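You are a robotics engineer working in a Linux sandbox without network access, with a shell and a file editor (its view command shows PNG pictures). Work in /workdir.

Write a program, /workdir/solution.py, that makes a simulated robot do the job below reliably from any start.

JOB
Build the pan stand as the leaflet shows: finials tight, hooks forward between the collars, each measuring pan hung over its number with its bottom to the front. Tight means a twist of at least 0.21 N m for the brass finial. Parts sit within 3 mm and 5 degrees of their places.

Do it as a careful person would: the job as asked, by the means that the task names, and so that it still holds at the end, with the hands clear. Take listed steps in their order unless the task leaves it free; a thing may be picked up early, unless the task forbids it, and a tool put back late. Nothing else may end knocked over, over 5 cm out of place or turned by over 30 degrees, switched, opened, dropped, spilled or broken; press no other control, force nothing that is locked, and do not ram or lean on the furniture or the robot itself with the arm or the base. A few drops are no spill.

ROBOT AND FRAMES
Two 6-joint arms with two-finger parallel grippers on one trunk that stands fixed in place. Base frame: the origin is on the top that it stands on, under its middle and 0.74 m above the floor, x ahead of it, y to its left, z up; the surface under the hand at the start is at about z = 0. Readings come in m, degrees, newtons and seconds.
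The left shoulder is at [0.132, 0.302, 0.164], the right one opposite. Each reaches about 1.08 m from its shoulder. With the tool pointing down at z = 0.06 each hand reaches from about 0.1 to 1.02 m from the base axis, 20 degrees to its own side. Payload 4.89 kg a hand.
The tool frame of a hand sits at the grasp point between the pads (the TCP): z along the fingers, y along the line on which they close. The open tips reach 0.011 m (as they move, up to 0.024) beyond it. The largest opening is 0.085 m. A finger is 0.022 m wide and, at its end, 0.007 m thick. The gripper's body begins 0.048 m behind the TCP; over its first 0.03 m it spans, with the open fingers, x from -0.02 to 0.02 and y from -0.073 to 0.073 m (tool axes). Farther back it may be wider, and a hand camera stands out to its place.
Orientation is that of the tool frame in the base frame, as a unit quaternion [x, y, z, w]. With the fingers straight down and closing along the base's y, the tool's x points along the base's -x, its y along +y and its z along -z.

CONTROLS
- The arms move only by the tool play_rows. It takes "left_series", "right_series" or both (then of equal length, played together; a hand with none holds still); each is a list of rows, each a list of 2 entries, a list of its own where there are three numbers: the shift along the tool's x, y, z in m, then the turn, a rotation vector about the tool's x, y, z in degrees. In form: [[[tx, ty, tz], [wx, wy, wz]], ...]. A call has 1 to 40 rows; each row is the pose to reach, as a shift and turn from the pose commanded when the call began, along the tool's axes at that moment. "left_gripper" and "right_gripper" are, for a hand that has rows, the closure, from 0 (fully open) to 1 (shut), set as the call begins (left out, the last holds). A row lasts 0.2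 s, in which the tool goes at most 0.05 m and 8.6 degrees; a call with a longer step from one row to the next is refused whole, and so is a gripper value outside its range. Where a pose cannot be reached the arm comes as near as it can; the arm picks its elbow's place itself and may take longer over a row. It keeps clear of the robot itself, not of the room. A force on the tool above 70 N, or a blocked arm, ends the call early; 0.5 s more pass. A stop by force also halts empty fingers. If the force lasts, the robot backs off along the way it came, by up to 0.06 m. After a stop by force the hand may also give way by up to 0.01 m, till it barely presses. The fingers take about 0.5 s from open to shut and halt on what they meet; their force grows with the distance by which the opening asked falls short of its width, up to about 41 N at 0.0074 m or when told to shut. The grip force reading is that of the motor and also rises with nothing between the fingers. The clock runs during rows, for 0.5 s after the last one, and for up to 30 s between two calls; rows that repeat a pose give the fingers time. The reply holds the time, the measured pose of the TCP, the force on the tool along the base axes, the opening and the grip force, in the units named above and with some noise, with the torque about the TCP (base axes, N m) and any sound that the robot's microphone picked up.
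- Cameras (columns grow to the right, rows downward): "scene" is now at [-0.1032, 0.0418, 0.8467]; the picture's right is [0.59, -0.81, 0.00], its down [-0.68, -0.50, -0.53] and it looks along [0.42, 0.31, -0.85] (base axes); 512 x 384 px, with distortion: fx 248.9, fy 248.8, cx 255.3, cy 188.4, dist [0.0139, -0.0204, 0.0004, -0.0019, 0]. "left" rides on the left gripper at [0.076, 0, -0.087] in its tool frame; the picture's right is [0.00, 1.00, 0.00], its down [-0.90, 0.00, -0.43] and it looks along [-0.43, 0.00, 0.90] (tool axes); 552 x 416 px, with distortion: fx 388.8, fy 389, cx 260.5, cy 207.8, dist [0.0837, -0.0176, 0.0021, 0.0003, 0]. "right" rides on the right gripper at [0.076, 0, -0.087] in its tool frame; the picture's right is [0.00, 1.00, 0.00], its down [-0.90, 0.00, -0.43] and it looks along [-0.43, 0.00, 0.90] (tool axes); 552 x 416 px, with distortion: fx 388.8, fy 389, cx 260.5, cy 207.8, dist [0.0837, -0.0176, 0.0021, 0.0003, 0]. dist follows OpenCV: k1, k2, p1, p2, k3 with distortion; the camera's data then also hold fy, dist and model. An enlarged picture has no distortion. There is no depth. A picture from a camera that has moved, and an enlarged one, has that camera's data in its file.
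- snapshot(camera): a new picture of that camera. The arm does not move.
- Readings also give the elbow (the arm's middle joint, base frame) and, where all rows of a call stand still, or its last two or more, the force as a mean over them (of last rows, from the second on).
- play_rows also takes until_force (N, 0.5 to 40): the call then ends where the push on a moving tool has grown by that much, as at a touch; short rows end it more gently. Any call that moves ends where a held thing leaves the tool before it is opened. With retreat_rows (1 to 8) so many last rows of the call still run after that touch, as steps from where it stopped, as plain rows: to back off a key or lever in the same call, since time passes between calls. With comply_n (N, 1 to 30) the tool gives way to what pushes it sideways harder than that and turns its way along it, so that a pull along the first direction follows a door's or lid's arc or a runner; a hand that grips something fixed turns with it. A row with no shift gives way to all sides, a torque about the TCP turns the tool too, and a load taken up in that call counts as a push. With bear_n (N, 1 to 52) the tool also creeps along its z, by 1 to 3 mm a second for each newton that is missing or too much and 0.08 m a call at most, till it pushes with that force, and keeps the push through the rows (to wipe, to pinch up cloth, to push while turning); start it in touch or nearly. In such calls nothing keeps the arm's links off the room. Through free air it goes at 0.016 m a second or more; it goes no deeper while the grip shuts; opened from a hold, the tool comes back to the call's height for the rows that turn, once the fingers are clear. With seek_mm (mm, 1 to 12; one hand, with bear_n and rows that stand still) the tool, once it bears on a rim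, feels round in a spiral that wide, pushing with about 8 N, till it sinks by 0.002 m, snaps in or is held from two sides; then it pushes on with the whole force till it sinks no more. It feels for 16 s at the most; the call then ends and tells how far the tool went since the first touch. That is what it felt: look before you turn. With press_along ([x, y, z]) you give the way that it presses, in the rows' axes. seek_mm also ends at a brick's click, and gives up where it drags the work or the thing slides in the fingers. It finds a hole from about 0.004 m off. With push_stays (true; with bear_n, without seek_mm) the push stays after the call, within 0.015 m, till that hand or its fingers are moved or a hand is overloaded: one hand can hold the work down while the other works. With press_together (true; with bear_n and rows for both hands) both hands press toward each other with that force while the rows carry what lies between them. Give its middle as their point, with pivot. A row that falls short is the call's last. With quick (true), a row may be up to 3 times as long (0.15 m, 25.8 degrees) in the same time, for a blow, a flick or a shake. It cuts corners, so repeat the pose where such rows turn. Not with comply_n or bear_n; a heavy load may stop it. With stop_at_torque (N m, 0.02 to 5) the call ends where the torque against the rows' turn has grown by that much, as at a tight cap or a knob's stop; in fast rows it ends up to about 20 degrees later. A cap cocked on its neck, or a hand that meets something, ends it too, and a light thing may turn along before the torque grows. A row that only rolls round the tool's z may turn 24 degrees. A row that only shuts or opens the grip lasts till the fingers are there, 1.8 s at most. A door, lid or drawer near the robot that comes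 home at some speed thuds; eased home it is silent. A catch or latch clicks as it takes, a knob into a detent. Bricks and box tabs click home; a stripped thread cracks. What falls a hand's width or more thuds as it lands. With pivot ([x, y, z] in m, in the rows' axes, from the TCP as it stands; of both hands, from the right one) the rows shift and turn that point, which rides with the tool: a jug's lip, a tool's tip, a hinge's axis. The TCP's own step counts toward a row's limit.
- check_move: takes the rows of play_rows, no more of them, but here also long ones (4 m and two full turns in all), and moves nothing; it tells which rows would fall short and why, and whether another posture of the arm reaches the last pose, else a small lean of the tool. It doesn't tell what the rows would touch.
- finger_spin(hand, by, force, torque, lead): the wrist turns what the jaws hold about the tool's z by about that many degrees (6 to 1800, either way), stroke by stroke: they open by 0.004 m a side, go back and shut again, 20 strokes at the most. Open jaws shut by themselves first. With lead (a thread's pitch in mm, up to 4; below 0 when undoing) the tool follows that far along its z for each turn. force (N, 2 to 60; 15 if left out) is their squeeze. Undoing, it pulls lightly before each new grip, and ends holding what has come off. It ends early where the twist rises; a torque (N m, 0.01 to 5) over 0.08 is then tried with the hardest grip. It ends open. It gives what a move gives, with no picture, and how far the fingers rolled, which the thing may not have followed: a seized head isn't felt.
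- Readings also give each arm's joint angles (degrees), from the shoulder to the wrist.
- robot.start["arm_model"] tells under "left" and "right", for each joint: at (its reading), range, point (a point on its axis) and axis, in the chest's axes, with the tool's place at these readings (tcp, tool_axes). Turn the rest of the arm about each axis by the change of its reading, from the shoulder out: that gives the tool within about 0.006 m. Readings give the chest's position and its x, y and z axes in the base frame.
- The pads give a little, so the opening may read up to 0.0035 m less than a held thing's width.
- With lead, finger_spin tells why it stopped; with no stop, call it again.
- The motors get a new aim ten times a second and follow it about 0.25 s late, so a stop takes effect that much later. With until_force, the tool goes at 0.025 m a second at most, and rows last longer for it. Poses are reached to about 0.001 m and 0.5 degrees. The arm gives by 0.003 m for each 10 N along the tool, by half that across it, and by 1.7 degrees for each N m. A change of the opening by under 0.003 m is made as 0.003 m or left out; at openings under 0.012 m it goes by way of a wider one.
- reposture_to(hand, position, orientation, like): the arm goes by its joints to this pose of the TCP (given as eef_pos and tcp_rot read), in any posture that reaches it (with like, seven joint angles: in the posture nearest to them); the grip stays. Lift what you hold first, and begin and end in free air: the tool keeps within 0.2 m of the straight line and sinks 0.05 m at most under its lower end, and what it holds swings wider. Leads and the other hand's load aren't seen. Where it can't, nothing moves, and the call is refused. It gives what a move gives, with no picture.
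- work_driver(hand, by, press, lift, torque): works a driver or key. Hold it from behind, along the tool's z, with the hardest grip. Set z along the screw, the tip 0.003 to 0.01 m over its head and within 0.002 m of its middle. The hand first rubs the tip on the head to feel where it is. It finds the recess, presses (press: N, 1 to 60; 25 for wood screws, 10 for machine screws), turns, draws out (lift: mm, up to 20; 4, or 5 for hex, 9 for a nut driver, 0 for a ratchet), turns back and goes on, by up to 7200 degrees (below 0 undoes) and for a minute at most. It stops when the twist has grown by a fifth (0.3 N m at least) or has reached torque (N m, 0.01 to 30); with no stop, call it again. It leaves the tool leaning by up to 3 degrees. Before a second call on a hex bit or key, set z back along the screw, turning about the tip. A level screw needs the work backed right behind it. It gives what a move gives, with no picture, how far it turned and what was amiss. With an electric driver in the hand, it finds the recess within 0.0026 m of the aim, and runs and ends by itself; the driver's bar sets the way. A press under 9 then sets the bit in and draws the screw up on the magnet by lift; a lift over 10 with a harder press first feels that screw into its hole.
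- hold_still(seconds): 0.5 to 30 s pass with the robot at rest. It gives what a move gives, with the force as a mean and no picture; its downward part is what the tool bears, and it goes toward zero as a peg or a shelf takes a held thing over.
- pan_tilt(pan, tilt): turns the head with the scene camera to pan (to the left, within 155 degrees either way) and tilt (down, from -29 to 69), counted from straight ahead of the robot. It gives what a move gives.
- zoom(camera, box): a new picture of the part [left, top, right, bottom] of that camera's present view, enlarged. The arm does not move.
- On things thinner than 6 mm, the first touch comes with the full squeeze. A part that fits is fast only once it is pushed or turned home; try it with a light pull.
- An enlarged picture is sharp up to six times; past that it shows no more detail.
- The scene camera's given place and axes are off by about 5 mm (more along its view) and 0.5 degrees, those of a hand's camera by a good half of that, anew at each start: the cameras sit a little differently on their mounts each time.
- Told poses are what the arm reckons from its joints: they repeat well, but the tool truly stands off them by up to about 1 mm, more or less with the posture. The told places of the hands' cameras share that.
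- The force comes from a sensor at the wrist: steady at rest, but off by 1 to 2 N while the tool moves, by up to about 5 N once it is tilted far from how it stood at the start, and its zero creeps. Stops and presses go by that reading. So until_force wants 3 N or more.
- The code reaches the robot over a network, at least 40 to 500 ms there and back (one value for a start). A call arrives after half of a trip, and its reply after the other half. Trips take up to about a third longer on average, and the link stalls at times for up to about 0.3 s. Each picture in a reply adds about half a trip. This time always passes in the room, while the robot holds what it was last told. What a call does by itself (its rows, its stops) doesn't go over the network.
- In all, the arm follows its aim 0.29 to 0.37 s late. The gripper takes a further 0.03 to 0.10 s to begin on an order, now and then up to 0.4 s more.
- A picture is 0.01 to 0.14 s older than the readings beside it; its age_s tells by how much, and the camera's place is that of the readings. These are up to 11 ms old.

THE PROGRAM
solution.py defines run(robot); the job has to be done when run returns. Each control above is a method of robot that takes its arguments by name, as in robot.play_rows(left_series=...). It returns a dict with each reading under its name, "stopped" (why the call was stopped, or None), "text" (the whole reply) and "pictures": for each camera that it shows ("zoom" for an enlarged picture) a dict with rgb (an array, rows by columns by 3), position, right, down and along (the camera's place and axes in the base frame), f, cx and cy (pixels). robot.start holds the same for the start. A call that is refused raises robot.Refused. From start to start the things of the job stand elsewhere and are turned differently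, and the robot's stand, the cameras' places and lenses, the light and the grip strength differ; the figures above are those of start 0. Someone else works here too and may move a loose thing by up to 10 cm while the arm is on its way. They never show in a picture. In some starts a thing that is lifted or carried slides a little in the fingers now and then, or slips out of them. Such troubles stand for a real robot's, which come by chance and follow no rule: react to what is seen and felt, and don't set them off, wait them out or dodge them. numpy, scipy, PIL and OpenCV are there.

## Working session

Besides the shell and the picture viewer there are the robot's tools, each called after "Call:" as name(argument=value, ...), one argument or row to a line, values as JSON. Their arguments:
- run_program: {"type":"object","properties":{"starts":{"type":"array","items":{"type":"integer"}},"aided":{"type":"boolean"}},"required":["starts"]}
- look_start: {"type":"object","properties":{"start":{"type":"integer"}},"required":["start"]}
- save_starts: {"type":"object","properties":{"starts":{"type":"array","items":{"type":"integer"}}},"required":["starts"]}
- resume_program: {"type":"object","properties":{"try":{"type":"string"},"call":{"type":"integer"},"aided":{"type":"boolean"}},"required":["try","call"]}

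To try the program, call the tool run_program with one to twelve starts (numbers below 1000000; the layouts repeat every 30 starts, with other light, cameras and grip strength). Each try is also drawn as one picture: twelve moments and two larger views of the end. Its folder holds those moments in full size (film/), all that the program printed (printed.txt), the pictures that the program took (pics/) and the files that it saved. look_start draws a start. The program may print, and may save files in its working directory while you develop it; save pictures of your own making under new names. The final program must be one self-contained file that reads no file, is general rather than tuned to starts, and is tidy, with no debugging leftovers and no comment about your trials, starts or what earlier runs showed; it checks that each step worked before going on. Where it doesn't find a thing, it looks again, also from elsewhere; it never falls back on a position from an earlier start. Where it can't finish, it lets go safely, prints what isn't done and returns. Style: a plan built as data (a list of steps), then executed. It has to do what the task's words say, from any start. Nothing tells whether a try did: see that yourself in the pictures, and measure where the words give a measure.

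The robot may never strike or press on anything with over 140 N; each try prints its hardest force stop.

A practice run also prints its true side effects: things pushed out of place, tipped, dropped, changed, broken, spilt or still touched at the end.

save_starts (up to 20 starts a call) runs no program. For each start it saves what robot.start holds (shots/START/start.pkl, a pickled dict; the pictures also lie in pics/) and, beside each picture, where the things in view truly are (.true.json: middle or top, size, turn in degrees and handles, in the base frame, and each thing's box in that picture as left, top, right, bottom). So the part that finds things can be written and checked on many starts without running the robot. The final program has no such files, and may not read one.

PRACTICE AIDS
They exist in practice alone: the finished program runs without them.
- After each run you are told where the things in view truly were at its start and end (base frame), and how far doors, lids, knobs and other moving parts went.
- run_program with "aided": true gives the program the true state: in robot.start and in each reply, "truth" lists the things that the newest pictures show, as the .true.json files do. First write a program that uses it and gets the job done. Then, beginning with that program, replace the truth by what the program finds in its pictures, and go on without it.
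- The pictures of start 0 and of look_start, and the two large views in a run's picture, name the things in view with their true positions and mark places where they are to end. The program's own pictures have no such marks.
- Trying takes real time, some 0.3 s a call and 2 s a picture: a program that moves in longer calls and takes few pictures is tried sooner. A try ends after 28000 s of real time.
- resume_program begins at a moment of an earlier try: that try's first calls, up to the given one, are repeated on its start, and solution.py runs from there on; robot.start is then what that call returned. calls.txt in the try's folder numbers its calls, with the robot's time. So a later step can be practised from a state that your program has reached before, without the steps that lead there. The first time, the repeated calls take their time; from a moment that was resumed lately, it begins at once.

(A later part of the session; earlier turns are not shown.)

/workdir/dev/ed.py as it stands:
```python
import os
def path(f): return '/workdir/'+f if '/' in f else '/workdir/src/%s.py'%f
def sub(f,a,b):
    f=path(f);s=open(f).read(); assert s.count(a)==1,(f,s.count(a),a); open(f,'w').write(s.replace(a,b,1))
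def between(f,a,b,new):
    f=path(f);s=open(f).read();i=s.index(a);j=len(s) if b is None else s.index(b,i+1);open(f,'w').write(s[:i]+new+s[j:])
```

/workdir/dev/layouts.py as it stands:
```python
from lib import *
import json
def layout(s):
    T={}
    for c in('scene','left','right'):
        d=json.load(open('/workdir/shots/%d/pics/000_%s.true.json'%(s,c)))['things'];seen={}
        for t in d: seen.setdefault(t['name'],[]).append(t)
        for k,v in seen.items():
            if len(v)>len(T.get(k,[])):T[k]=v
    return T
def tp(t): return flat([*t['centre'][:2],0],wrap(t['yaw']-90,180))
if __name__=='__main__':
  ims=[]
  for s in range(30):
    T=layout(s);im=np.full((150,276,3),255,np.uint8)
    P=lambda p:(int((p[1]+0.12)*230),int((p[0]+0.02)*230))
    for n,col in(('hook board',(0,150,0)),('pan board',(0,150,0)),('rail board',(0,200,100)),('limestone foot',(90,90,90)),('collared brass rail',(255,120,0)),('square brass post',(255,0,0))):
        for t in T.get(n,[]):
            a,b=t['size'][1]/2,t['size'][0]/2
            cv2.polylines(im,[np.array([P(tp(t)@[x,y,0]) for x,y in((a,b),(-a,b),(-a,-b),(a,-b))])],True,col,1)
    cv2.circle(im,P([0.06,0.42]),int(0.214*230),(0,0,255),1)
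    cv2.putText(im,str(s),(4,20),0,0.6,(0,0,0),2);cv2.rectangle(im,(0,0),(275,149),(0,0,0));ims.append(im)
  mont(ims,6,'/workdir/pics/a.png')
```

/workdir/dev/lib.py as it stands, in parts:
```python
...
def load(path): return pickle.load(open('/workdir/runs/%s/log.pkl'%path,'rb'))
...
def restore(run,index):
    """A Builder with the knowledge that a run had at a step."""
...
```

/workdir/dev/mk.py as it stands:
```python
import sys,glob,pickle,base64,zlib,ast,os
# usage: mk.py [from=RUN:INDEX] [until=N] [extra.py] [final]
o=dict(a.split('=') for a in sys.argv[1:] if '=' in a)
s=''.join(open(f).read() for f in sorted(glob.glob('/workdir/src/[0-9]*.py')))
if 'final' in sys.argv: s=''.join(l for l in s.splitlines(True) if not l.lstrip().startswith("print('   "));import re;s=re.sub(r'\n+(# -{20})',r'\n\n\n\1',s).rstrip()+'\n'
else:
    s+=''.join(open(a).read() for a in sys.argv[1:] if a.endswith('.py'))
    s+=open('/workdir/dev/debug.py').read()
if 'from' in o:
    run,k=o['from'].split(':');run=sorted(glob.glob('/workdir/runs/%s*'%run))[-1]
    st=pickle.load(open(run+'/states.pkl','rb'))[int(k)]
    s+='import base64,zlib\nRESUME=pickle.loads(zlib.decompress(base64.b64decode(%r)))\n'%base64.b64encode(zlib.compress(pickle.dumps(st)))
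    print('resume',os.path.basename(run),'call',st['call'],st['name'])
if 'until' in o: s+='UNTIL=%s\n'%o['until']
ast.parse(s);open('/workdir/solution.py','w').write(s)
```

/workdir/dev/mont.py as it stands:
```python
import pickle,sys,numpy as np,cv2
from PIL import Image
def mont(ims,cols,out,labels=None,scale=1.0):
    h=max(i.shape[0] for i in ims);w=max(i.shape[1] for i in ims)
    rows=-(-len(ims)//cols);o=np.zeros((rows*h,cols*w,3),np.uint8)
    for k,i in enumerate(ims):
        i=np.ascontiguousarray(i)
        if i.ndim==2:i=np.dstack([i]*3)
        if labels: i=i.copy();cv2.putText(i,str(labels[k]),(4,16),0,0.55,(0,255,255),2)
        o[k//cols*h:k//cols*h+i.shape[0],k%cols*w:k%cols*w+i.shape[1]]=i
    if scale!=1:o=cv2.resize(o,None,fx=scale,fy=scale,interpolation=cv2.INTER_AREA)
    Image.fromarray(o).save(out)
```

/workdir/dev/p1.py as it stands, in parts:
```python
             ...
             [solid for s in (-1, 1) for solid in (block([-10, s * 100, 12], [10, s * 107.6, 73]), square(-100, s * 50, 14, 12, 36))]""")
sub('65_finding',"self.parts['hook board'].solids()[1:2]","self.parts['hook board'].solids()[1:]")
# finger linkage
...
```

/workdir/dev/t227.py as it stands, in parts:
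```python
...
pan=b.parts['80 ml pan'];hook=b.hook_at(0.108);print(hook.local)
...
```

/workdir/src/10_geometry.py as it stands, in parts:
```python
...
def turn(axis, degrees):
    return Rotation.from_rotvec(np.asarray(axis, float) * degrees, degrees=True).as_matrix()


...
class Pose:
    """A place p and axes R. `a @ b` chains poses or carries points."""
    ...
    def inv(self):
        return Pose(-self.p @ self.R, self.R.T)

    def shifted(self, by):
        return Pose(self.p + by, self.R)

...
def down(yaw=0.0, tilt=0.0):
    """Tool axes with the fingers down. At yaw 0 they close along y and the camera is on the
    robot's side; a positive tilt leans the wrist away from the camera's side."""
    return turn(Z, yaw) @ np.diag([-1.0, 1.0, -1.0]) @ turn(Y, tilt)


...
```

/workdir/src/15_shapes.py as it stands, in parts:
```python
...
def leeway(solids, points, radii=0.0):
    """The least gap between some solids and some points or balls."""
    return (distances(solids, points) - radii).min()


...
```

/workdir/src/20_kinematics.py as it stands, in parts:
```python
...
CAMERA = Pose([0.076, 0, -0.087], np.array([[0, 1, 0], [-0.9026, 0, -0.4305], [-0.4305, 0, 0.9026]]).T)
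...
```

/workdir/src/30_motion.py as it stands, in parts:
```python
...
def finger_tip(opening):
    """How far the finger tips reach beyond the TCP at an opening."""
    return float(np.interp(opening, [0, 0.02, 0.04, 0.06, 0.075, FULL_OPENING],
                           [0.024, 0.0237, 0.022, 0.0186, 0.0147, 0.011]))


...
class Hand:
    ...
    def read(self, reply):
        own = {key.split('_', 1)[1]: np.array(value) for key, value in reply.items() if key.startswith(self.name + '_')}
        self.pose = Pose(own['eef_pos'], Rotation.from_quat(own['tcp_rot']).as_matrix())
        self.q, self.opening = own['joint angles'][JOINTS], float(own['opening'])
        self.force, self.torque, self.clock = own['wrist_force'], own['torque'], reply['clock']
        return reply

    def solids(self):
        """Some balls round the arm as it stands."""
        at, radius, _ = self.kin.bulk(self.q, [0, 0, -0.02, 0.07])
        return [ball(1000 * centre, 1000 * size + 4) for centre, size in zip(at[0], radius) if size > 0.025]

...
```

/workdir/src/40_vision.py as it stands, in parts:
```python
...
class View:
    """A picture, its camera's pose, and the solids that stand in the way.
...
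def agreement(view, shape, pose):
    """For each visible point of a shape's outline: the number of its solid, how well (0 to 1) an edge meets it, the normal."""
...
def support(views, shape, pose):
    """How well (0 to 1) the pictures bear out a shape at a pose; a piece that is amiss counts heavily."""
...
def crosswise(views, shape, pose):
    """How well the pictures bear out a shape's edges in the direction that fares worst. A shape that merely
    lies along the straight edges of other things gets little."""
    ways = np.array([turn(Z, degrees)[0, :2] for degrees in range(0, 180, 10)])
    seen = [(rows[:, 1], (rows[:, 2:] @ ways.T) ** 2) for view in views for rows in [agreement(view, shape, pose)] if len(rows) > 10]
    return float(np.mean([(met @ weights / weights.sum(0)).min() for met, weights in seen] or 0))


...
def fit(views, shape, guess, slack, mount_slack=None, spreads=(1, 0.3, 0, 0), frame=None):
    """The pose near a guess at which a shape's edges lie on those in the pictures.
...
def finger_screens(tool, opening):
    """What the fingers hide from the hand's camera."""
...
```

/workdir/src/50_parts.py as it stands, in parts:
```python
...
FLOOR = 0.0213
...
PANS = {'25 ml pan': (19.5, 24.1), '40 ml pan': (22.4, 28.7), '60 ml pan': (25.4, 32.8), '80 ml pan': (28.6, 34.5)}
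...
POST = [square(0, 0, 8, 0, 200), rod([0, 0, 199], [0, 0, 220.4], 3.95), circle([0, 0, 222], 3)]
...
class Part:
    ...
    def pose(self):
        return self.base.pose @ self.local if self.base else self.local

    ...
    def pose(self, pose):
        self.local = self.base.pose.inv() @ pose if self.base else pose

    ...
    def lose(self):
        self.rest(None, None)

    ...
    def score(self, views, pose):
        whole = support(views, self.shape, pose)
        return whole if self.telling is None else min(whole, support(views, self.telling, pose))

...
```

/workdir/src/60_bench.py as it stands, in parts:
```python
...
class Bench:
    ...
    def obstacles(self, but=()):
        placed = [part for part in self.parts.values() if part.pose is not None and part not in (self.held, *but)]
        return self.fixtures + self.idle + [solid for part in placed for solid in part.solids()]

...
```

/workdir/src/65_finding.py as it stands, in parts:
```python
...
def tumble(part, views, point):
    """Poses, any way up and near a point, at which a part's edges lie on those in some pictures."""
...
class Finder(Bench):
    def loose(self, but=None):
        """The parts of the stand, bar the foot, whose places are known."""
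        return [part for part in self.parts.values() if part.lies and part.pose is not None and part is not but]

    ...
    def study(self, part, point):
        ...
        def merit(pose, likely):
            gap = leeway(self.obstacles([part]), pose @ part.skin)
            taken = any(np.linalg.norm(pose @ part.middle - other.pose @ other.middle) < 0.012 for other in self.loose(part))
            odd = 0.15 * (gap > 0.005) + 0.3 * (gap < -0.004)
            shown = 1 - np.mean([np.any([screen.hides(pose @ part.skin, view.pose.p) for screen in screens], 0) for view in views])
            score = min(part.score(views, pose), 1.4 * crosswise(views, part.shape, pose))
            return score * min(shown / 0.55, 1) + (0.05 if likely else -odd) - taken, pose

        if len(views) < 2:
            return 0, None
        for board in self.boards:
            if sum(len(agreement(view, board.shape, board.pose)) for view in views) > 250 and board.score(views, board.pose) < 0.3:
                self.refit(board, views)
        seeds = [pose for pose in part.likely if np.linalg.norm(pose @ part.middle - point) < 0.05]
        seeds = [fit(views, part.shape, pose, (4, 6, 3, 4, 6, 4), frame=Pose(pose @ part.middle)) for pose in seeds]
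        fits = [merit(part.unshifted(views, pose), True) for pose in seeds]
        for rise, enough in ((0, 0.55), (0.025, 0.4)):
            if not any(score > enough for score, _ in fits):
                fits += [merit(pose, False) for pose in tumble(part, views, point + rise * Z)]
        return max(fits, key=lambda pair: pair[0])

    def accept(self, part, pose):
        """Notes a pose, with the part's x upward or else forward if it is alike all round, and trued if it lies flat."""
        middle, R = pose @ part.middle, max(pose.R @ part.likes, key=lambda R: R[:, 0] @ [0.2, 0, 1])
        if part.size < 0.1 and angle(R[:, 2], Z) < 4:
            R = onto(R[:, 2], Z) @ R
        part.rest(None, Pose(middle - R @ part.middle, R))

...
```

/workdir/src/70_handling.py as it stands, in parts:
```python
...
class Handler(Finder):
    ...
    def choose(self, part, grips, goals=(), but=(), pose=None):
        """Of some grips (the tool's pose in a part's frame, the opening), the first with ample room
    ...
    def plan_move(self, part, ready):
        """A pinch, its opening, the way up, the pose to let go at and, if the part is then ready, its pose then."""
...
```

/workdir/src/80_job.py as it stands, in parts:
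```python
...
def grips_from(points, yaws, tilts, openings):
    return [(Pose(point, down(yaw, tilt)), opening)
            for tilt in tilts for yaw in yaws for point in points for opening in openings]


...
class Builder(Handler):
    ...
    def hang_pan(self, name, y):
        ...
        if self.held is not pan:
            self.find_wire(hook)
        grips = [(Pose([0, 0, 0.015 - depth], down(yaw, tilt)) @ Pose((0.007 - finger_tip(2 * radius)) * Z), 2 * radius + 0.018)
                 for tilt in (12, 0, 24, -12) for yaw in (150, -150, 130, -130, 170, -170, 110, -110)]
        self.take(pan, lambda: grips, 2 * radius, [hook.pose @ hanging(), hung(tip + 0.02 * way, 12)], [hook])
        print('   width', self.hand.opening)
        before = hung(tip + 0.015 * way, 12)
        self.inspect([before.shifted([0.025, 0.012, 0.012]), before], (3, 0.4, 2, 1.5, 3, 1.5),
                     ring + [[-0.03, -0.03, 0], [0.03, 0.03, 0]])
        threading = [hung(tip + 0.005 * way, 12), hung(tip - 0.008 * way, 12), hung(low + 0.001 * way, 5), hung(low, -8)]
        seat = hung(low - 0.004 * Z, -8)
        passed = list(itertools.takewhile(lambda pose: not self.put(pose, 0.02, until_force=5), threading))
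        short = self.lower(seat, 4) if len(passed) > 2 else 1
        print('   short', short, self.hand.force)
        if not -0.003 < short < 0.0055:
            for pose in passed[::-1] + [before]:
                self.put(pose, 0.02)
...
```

View /workdir/runs/051_start240/film.png

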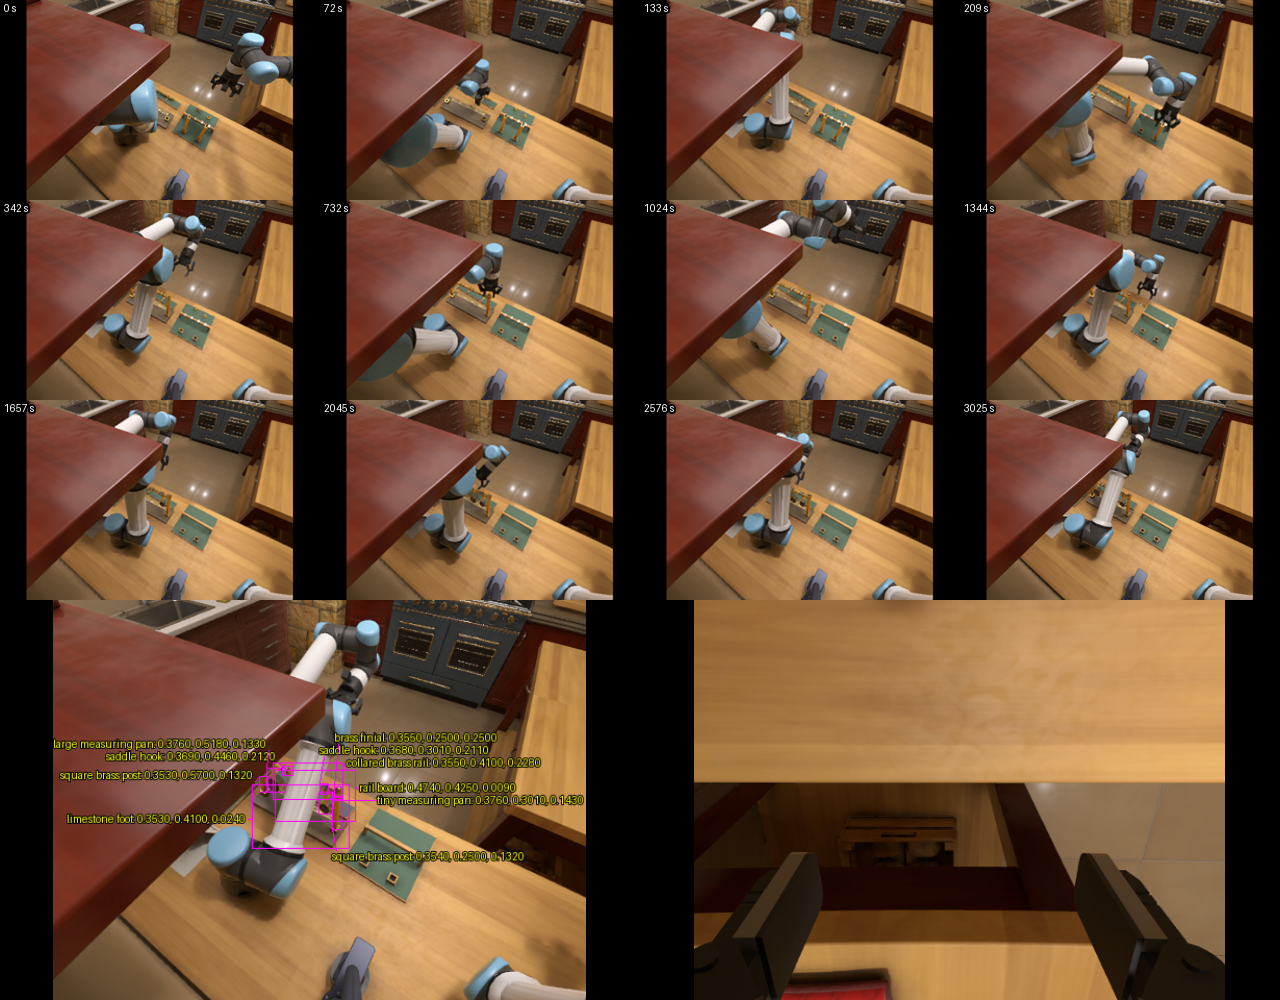

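```bash
cd /workdir/dev; python3 - <<'E'
import glob,re,numpy as np
rows=[]
for f in sorted(glob.glob('/workdir/runs/0[34]*/notes.txt')):
    if int(f.split('/')[3][:3])<35: continue
    step='';L=open(f).read().split('\n')
    for i,l in enumerate(L):
        if l.startswith('=='): step=l
        if l.startswith('   inspect') and 'ml pan' in step:
            m=re.match(r'   inspect \d+ \[([\d. ]+)\]',l)
            if m:
                s=[float(x) for x in m.group(1).split()]
                if len(s)>2: rows.append((s[-1],f.split('/')[3],step[6:15],l[10:100],' / '.join(x.strip()[:25] for x in L[i+1:i+3])))
print(len(rows),np.percentile([r[0] for r in rows],[0,1,2,5,10,25,50]))
for r in sorted(rows)[:8]: print(r[1:4],r[4][:60])
E
cat > offl.py <<'E'
from lib import *
import json
from PIL import Image
def V(run,n,opening=0.0853):
    f=glob.glob('/workdir/runs/%s/pics/%03d_*.png'%(run,n))[0];d=json.load(open(f[:-3]+'json'));d['rgb']=np.array(Image.open(f).convert('RGB'))
    v=View(d);v.tool=v.pose@CAMERA.inv();v.screens=finger_screens(v.tool,opening);return v
E
cat > t239.py <<'E'
from offl import *
b=restore('049_start209',11);post=b.parts['post 2'];post.lose()
scr=[s for o in b.loose(post) for s in o.solids()]+b.parts['hook board'].solids()[1:]
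for ns,point in (((149,151,154),[0.381,0.028,0.025]),):
  views=[V('051_start239',n) for n in ns]
  for v in views: v.screens+=scr
  for rise in (0,0.025,0.055):
    t=time.time();P=tumble(post,views,np.array(point)+rise*Z)
    for p in sorted(P,key=lambda p:-post.score(views,p))[:2]:
        print(rise,'%.0fs'%(time.time()-t),'%.2f %.2f'%(post.score(views,p),crosswise(views,POST,p)),p@post.middle,p.R[:,2],'gap %.4f'%leeway(b.obstacles([post]),p@post.skin))
pickle.dump((p.p,p.R),open('p239.pkl','wb'))
E
cat > t240.py <<'E'
from offl import *
name='60 ml pan';b=restore('049_start210',26);pan=b.parts[name];radius,depth=np.array(PANS[name])/1000
print([f.split('/')[-1][:-4] for f in sorted(glob.glob('/workdir/runs/051_start240/pics/7[5-9]?_*.png'))])
for ns,yaw in (((750,751,753,754),130),((756,757,759,760),130),((781,782,784,785),150),((787,788,790,791),150)):
  vs=[V('051_start240',n,2*radius) for n in ns];views=vs[2:]
  for v,t in zip(views,vs): v.twin=t
  best=[]
  for tilt in (0,-12):
    g=Pose([0, 0, 0.015 - depth], down(yaw, tilt)) @ Pose((0.007 - finger_tip(2 * radius)) * Z);tool=views[0].tool
    held=tool@g.inv()
    p=fit(views,pan.shape,held,(4,3,4,1.5,3,1.5),frame=tool@Pose(0.018*Z,turn(Y,-36)))
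    best.append((pan.score(views,p),tilt,p,held))
  s,tilt,p,held=max(best,key=lambda r:r[0])
  sw=support(views,pan.shape,p);st=support(views,pan.telling,p)
  a=np.vstack([agreement(v,pan.shape,p) for v in views])
  print(ns,tilt,'%.2f whole %.2f telling %.2f'%(s,sw,st),held.inv()@p,[round(a[a[:,0]==k,1].mean(),2) for k in np.unique(a[:,0])],'grain',[round(v.grain,1) for v in views])
E
python3 t239.py & python3 t240.py; wait
```

```text
382 [0.09 0.37 0.38 0.4  0.42 0.46 0.49]
('045_start189', '60 ml pan', ' 192 [0.09 0.04 0.02 0.09] [0. 0. 0.] mm [0. 0. 0.] deg') 60 ml pan: the 60 ml pan  / == 26 60 ml pan #563 t=14
('045_start203', '80 ml pan', ' 183 [0.18 0.16 0.03 0.18] [0. 0. 0.] mm [0. 0. 0.] deg') 80 ml pan: the 80 ml pan  / == 27 80 ml pan #529 t=12
('045_start189', '80 ml pan', ' 205 [0.22 0.05 0.03 0.22] [0. 0. 0.] mm [0. 0. 0.] deg') 80 ml pan: the 80 ml pan  / == 27 80 ml pan #595 t=14
('040_start165', '60 ml pan', ' 186 [0.37 0.29 0.03 0.37] [-0.8  0.2  0.3] mm [0.01 0.76 0.85] deg') #570 play_rows | stopped  / short 0.00271659648256081
('040_start169', '60 ml pan', ' 184 [0.37 0.27 0.03 0.37] [-0.9  0.5  0.4] mm [-0.08  0.18  0.34] deg') #540 play_rows | stopped  / short 0.00257663493796496
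('049_start205', '80 ml pan', ' 179 [0.37 0.07 0.03 0.37] [ 0.6 -0.2  0.5] mm [0.26 0.63 0.3 ] deg') #564 play_rows | stopped  / short 0.00249073693011300
('040_start165', '80 ml pan', ' 195 [0.38 0.17 0.04 0.38] [-1.2  0.8  2.1] mm [-2.86  2.07  2.25] deg') #596 play_rows | stopped  / short 0.00239286082087487
('040_start169', '25 ml pan', ' 152 [0.38 0.37 0.06 0.38] [ 0.1 -0.1  0.6] mm [-0.12 -0.16  0.34] deg') #457 play_rows | stopped  / short 0.00109832068057307
['750_left', '751_zoom', '753_left', '754_zoom', '756_left', '757_zoom', '759_left', '760_zoom', '767_left', '768_zoom', '770_left', '772_left', '781_left', '782_zoom', '784_left', '785_zoom', '787_left', '788_zoom', '790_left', '791_zoom']
(750, 751, 753, 754) -12 0.38 whole 0.42 telling 0.38 [ 1.1 -2.   4. ] mm [-0.36  0.62  0.81] deg [np.float64(0.4), np.float64(0.35), np.float64(0.48), np.float64(0.31), np.float64(0.44)] grain [1.7, 1.7]
(756, 757, 759, 760) -12 0.37 whole 0.41 telling 0.37 [ 1.1 -2.   3.9] mm [-0.39  0.6   0.79] deg [np.float64(0.37), np.float64(0.35), np.float64(0.48), np.float64(0.32), np.float64(0.43)] grain [1.6, 1.8]
(781, 782, 784, 785) -12 0.38 whole 0.44 telling 0.38 [ 1.7 -1.6  3.6] mm [0.23 1.12 0.59] deg [np.float64(0.49), np.float64(0.31), np.float64(0.51), np.float64(0.4), np.float64(0.43)] grain [1.7, 1.7]
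(787, 788, 790, 791) -12 0.38 whole 0.44 telling 0.38 [ 1.6 -1.6  3.6] mm [0.2  1.12 0.65] deg [np.float64(0.49), np.float64(0.31), np.float64(0.5), np.float64(0.41), np.float64(0.44)] grain [1.6, 1.7]
0 11s 0.33 0.04 [0.388 0.026 0.033] [-0.9   -0.034 -0.434] gap -0.0146
0 12s 0.32 0.11 [0.403 0.026 0.041] [-0.901 -0.033 -0.433] gap -0.0074
0.025 11s 0.35 0.26 [0.388 0.027 0.057] [-0.9   -0.033 -0.435] gap -0.0086
0.025 11s 0.32 0.21 [0.406 0.026 0.066] [0.9   0.034 0.434] gap -0.0080
0.055 11s 0.56 0.45 [0.4   0.027 0.08 ] [0.899 0.033 0.436] gap -0.0086
0.055 11s 0.56 0.44 [0.4   0.027 0.08 ] [0.899 0.033 0.436] gap -0.0086
```

```bash
cd /workdir/dev; cat > e_t5.py <<'E'
from ed import *
sub('65_finding',"            odd = 0.15 * (gap > 0.005) + 0.3 * (gap < -0.004)\n","            # A post's end may lie in a socket, which counts as solid.\n            odd = 0.15 * (gap > 0.005) + 0.3 * (gap < (-0.012 if part.shape is POST else -0.004))\n")
sub('65_finding',"        for rise, enough in ((0, 0.55), (0.025, 0.4)):\n","        for rise, enough in [(0, 0.55), (0.025, 0.4)] + [(0.055, 0.45)] * int(part.size > 0.1):\n")
sub('80_job',"                     ring + [[-0.03, -0.03, 0], [0.03, 0.03, 0]])","                     ring + [[-0.03, -0.03, 0], [0.03, 0.03, 0]], enough=0.27)")
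E
PYTHONPATH=. python3 e_t5.py
cat > t239b.py <<'E'
from offl import *
b=restore('049_start209',11);post=b.parts['post 2'];b.accept(post,Pose(*pickle.load(open('p239.pkl','rb'))));print(post.pose)
grips = grips_from([[0, 0, 0.187]], [0], (25, 31, 19, 37), [0.04])
grips += [(Pose([0, 0, 0.118], down(0, tilt)) @ Pose([0, 0, -back]), 0.034) for back in (0.022, 0.025) for tilt in (60, 52, 68)]
seat=Pose([0,0.16,FLOOR]);goals=[b.foot.pose@seat,b.foot.pose@seat.shifted(0.075*Z)]
c=b.choose(post,grips,goals);print('choose',c and (c[0],post.pose@c[0]))
t=time.time();print(b.plan_move(post,lambda pose:b.choose(post,grips,goals,(),pose)),time.time()-t)
E
python3 t239b.py &
python3 - <<'E'
import glob,re,numpy as np,collections
I=collections.defaultdict(list);R=collections.defaultdict(list)
for f in sorted(glob.glob('/workdir/runs/04*/notes.txt')):
    step=''
    for l in open(f):
        if l.startswith('=='): step=re.sub(r'[\d#]|t=','',l[3:]).strip()
        m=re.match(r'   inspect \d+ \[([\d. ]+)\]',l)
        if m and m.group(1).split(): I[step].append(float(m.group(1).split()[-1]))
        m=re.match(r'   refit (.*?) \[.*?\] ([\d.]+) (FAILED)?',l)
        if m and not m.group(3): R[step,re.sub(r'\d','',m.group(1)).strip()].append(float(m.group(2)))
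for k,v in I.items(): print('inspect',k,len(v),np.sort(v)[:9],'median',np.median(v))
for k,v in R.items():
    if len(v)>60: print('refit',k,len(v),np.percentile(v,[0,1,5,50]).round(2))
import cv2
ims=[cv2.imread(glob.glob('/workdir/runs/051_start240/pics/%d_*.png'%n)[0]) for n in (815,817,819,875)]
cv2.imwrite('/workdir/pics/a.png',np.vstack([np.hstack(ims[:2]),np.hstack(ims[2:])]))
E
wait
```

```text
inspect post 171 [0.12 0.22 0.24 0.37 0.37 0.38 0.39 0.39 0.43] median 0.72
inspect rail 79 [0.39 0.44 0.46 0.48 0.51 0.51 0.51 0.53 0.55] median 0.64
inspect finial 142 [0.54 0.57 0.57 0.57 0.58 0.58 0.59 0.59 0.59] median 0.655
inspect ml pan 269 [0.09 0.18 0.22 0.37 0.37 0.37 0.38 0.38 0.38] median 0.49
refit ('calibrating the camera', 'hook board') 81 [0.53 0.54 0.55 0.62]
refit ('calibrating the camera', 'pan board') 81 [0.74 0.75 0.79 0.85]
refit ('calibrating the camera', 'rail board') 81 [0.61 0.62 0.64 0.71]
refit ('calibrating the camera', 'rail') 81 [0.33 0.39 0.43 0.51]
refit ('calibrating the camera', 'finial') 154 [0.65 0.67 0.72 0.86]
refit ('calibrating the camera', 'ml pan') 311 [0.44 0.49 0.6  0.74]
refit ('foot', 'foot') 656 [0.6  0.63 0.67 0.78]
refit ('post', 'post') 673 [0.35 0.37 0.49 0.68]
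refit ('rail', 'post') 280 [0.53 0.57 0.66 0.8 ]
refit ('rail', 'rail') 408 [0.4  0.5  0.54 0.65]
refit ('finial', 'post') 176 [0.55 0.57 0.62 0.75]
refit ('finial', 'finial') 638 [0.55 0.59 0.62 0.7 ]
refit ('hook', 'hook') 1145 [0.29 0.32 0.36 0.48]
refit ('hook', 'rail') 534 [0.41 0.48 0.51 0.6 ]
refit ('ml pan', 'rail') 293 [0.34 0.37 0.4  0.48]
refit ('ml pan', 'hook') 293 [0.28 0.29 0.35 0.45]
refit ('ml pan', 'ml pan') 1196 [0.33 0.4  0.43 0.55]
refit ('hook', 'foot') 79 [0.54 0.55 0.57 0.67]
refit ('hook', 'hook board') 72 [0.57 0.58 0.61 0.67]
refit ('hook', 'pan board') 79 [0.74 0.76 0.79 0.84]
refit ('hook', 'rail board') 79 [0.5  0.7  0.77 0.82]
refit ('hook', 'ml pan') 311 [0.48 0.53 0.58 0.69]
refit ('finial', 'ml pan') 141 [0.47 0.5  0.55 0.68]
[302.   23.4  32.7] mm [-176.36  -64.14   -1.37] deg
choose ([  0.   0. 187.] mm [180. -25. 180.] deg, [470.1  29.6 114.2] mm [   2.89   39.14 -179.23] deg)
([387.5  26.3  97.8] mm [   2.16  -22.   -179.35] deg, [-103.8   -0.    28.3] mm [-180.     86.14 -180.  ] deg, np.float64(0.016), np.float64(0.032), [387.5  26.3 132.8] mm [   2.16  -22.   -179.35] deg, [ 493.1 -115.2    8. ] mm [  0. -90.   0.] deg, [ 493.1 -115.2    8. ] mm [  0. -90.   0.] deg) 1.2468104362487793
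```

View /workdir/pics/a.png

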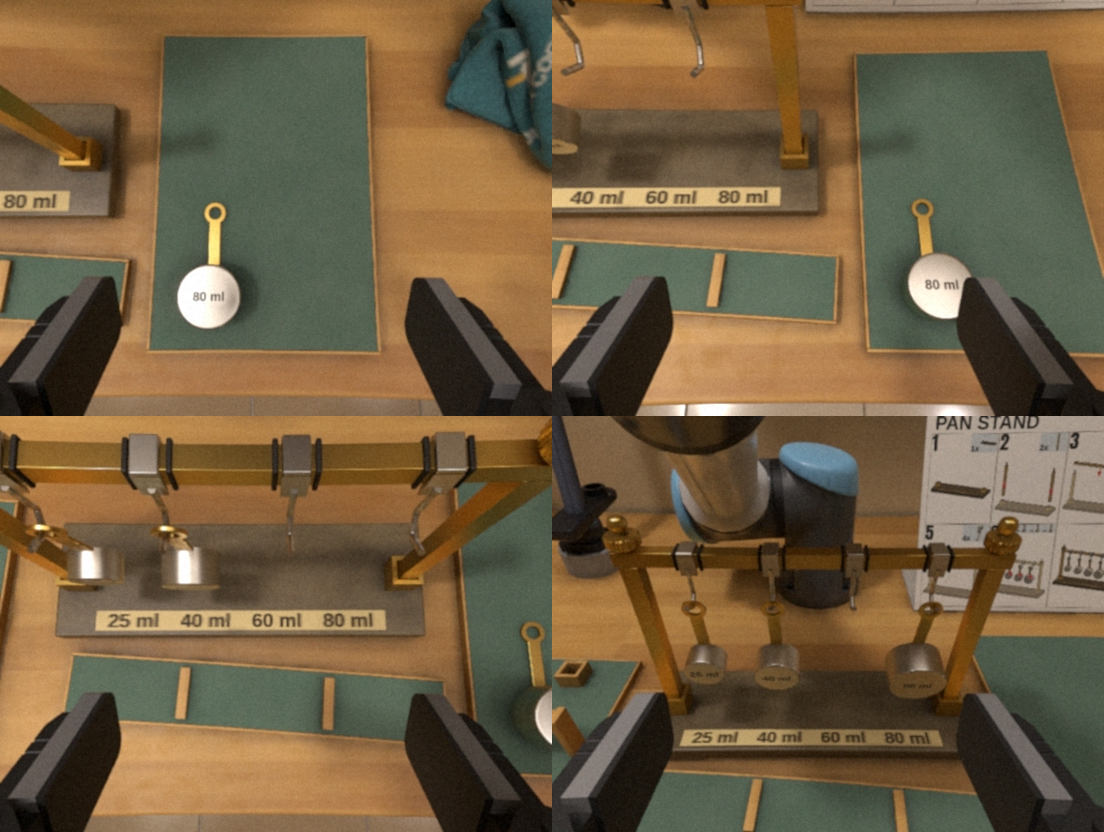

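```bash
cd /workdir/dev; python3 mk.py final; cp ../solution.py final_052.py; diff final_051.py ../solution.py; python3 dry.py 8 | cut -c1-100
```

```text
1184c1184,1185
<             odd = 0.15 * (gap > 0.005) + 0.3 * (gap < -0.004)
---
>             # A post's end may lie in a socket, which counts as solid.
>             odd = 0.15 * (gap > 0.005) + 0.3 * (gap < (-0.012 if part.shape is POST else -0.004))
1197c1198
<         for rise, enough in ((0, 0.55), (0.025, 0.4)):
---
>         for rise, enough in [(0, 0.55), (0.025, 0.4)] + [(0.055, 0.45)] * int(part.size > 0.1):
2062c2063
<                      ring + [[-0.03, -0.03, 0], [0.03, 0.03, 0]])
---
>                      ring + [[-0.03, -0.03, 0], [0.03, 0.03, 0]], enough=0.27)
8 15s rows 3835 worst 13 hook 4 move [90. -0.] -1 takes 16 ['Lrail'] board [0.03 0.  ] edge {'rail':
no way home: {}
```

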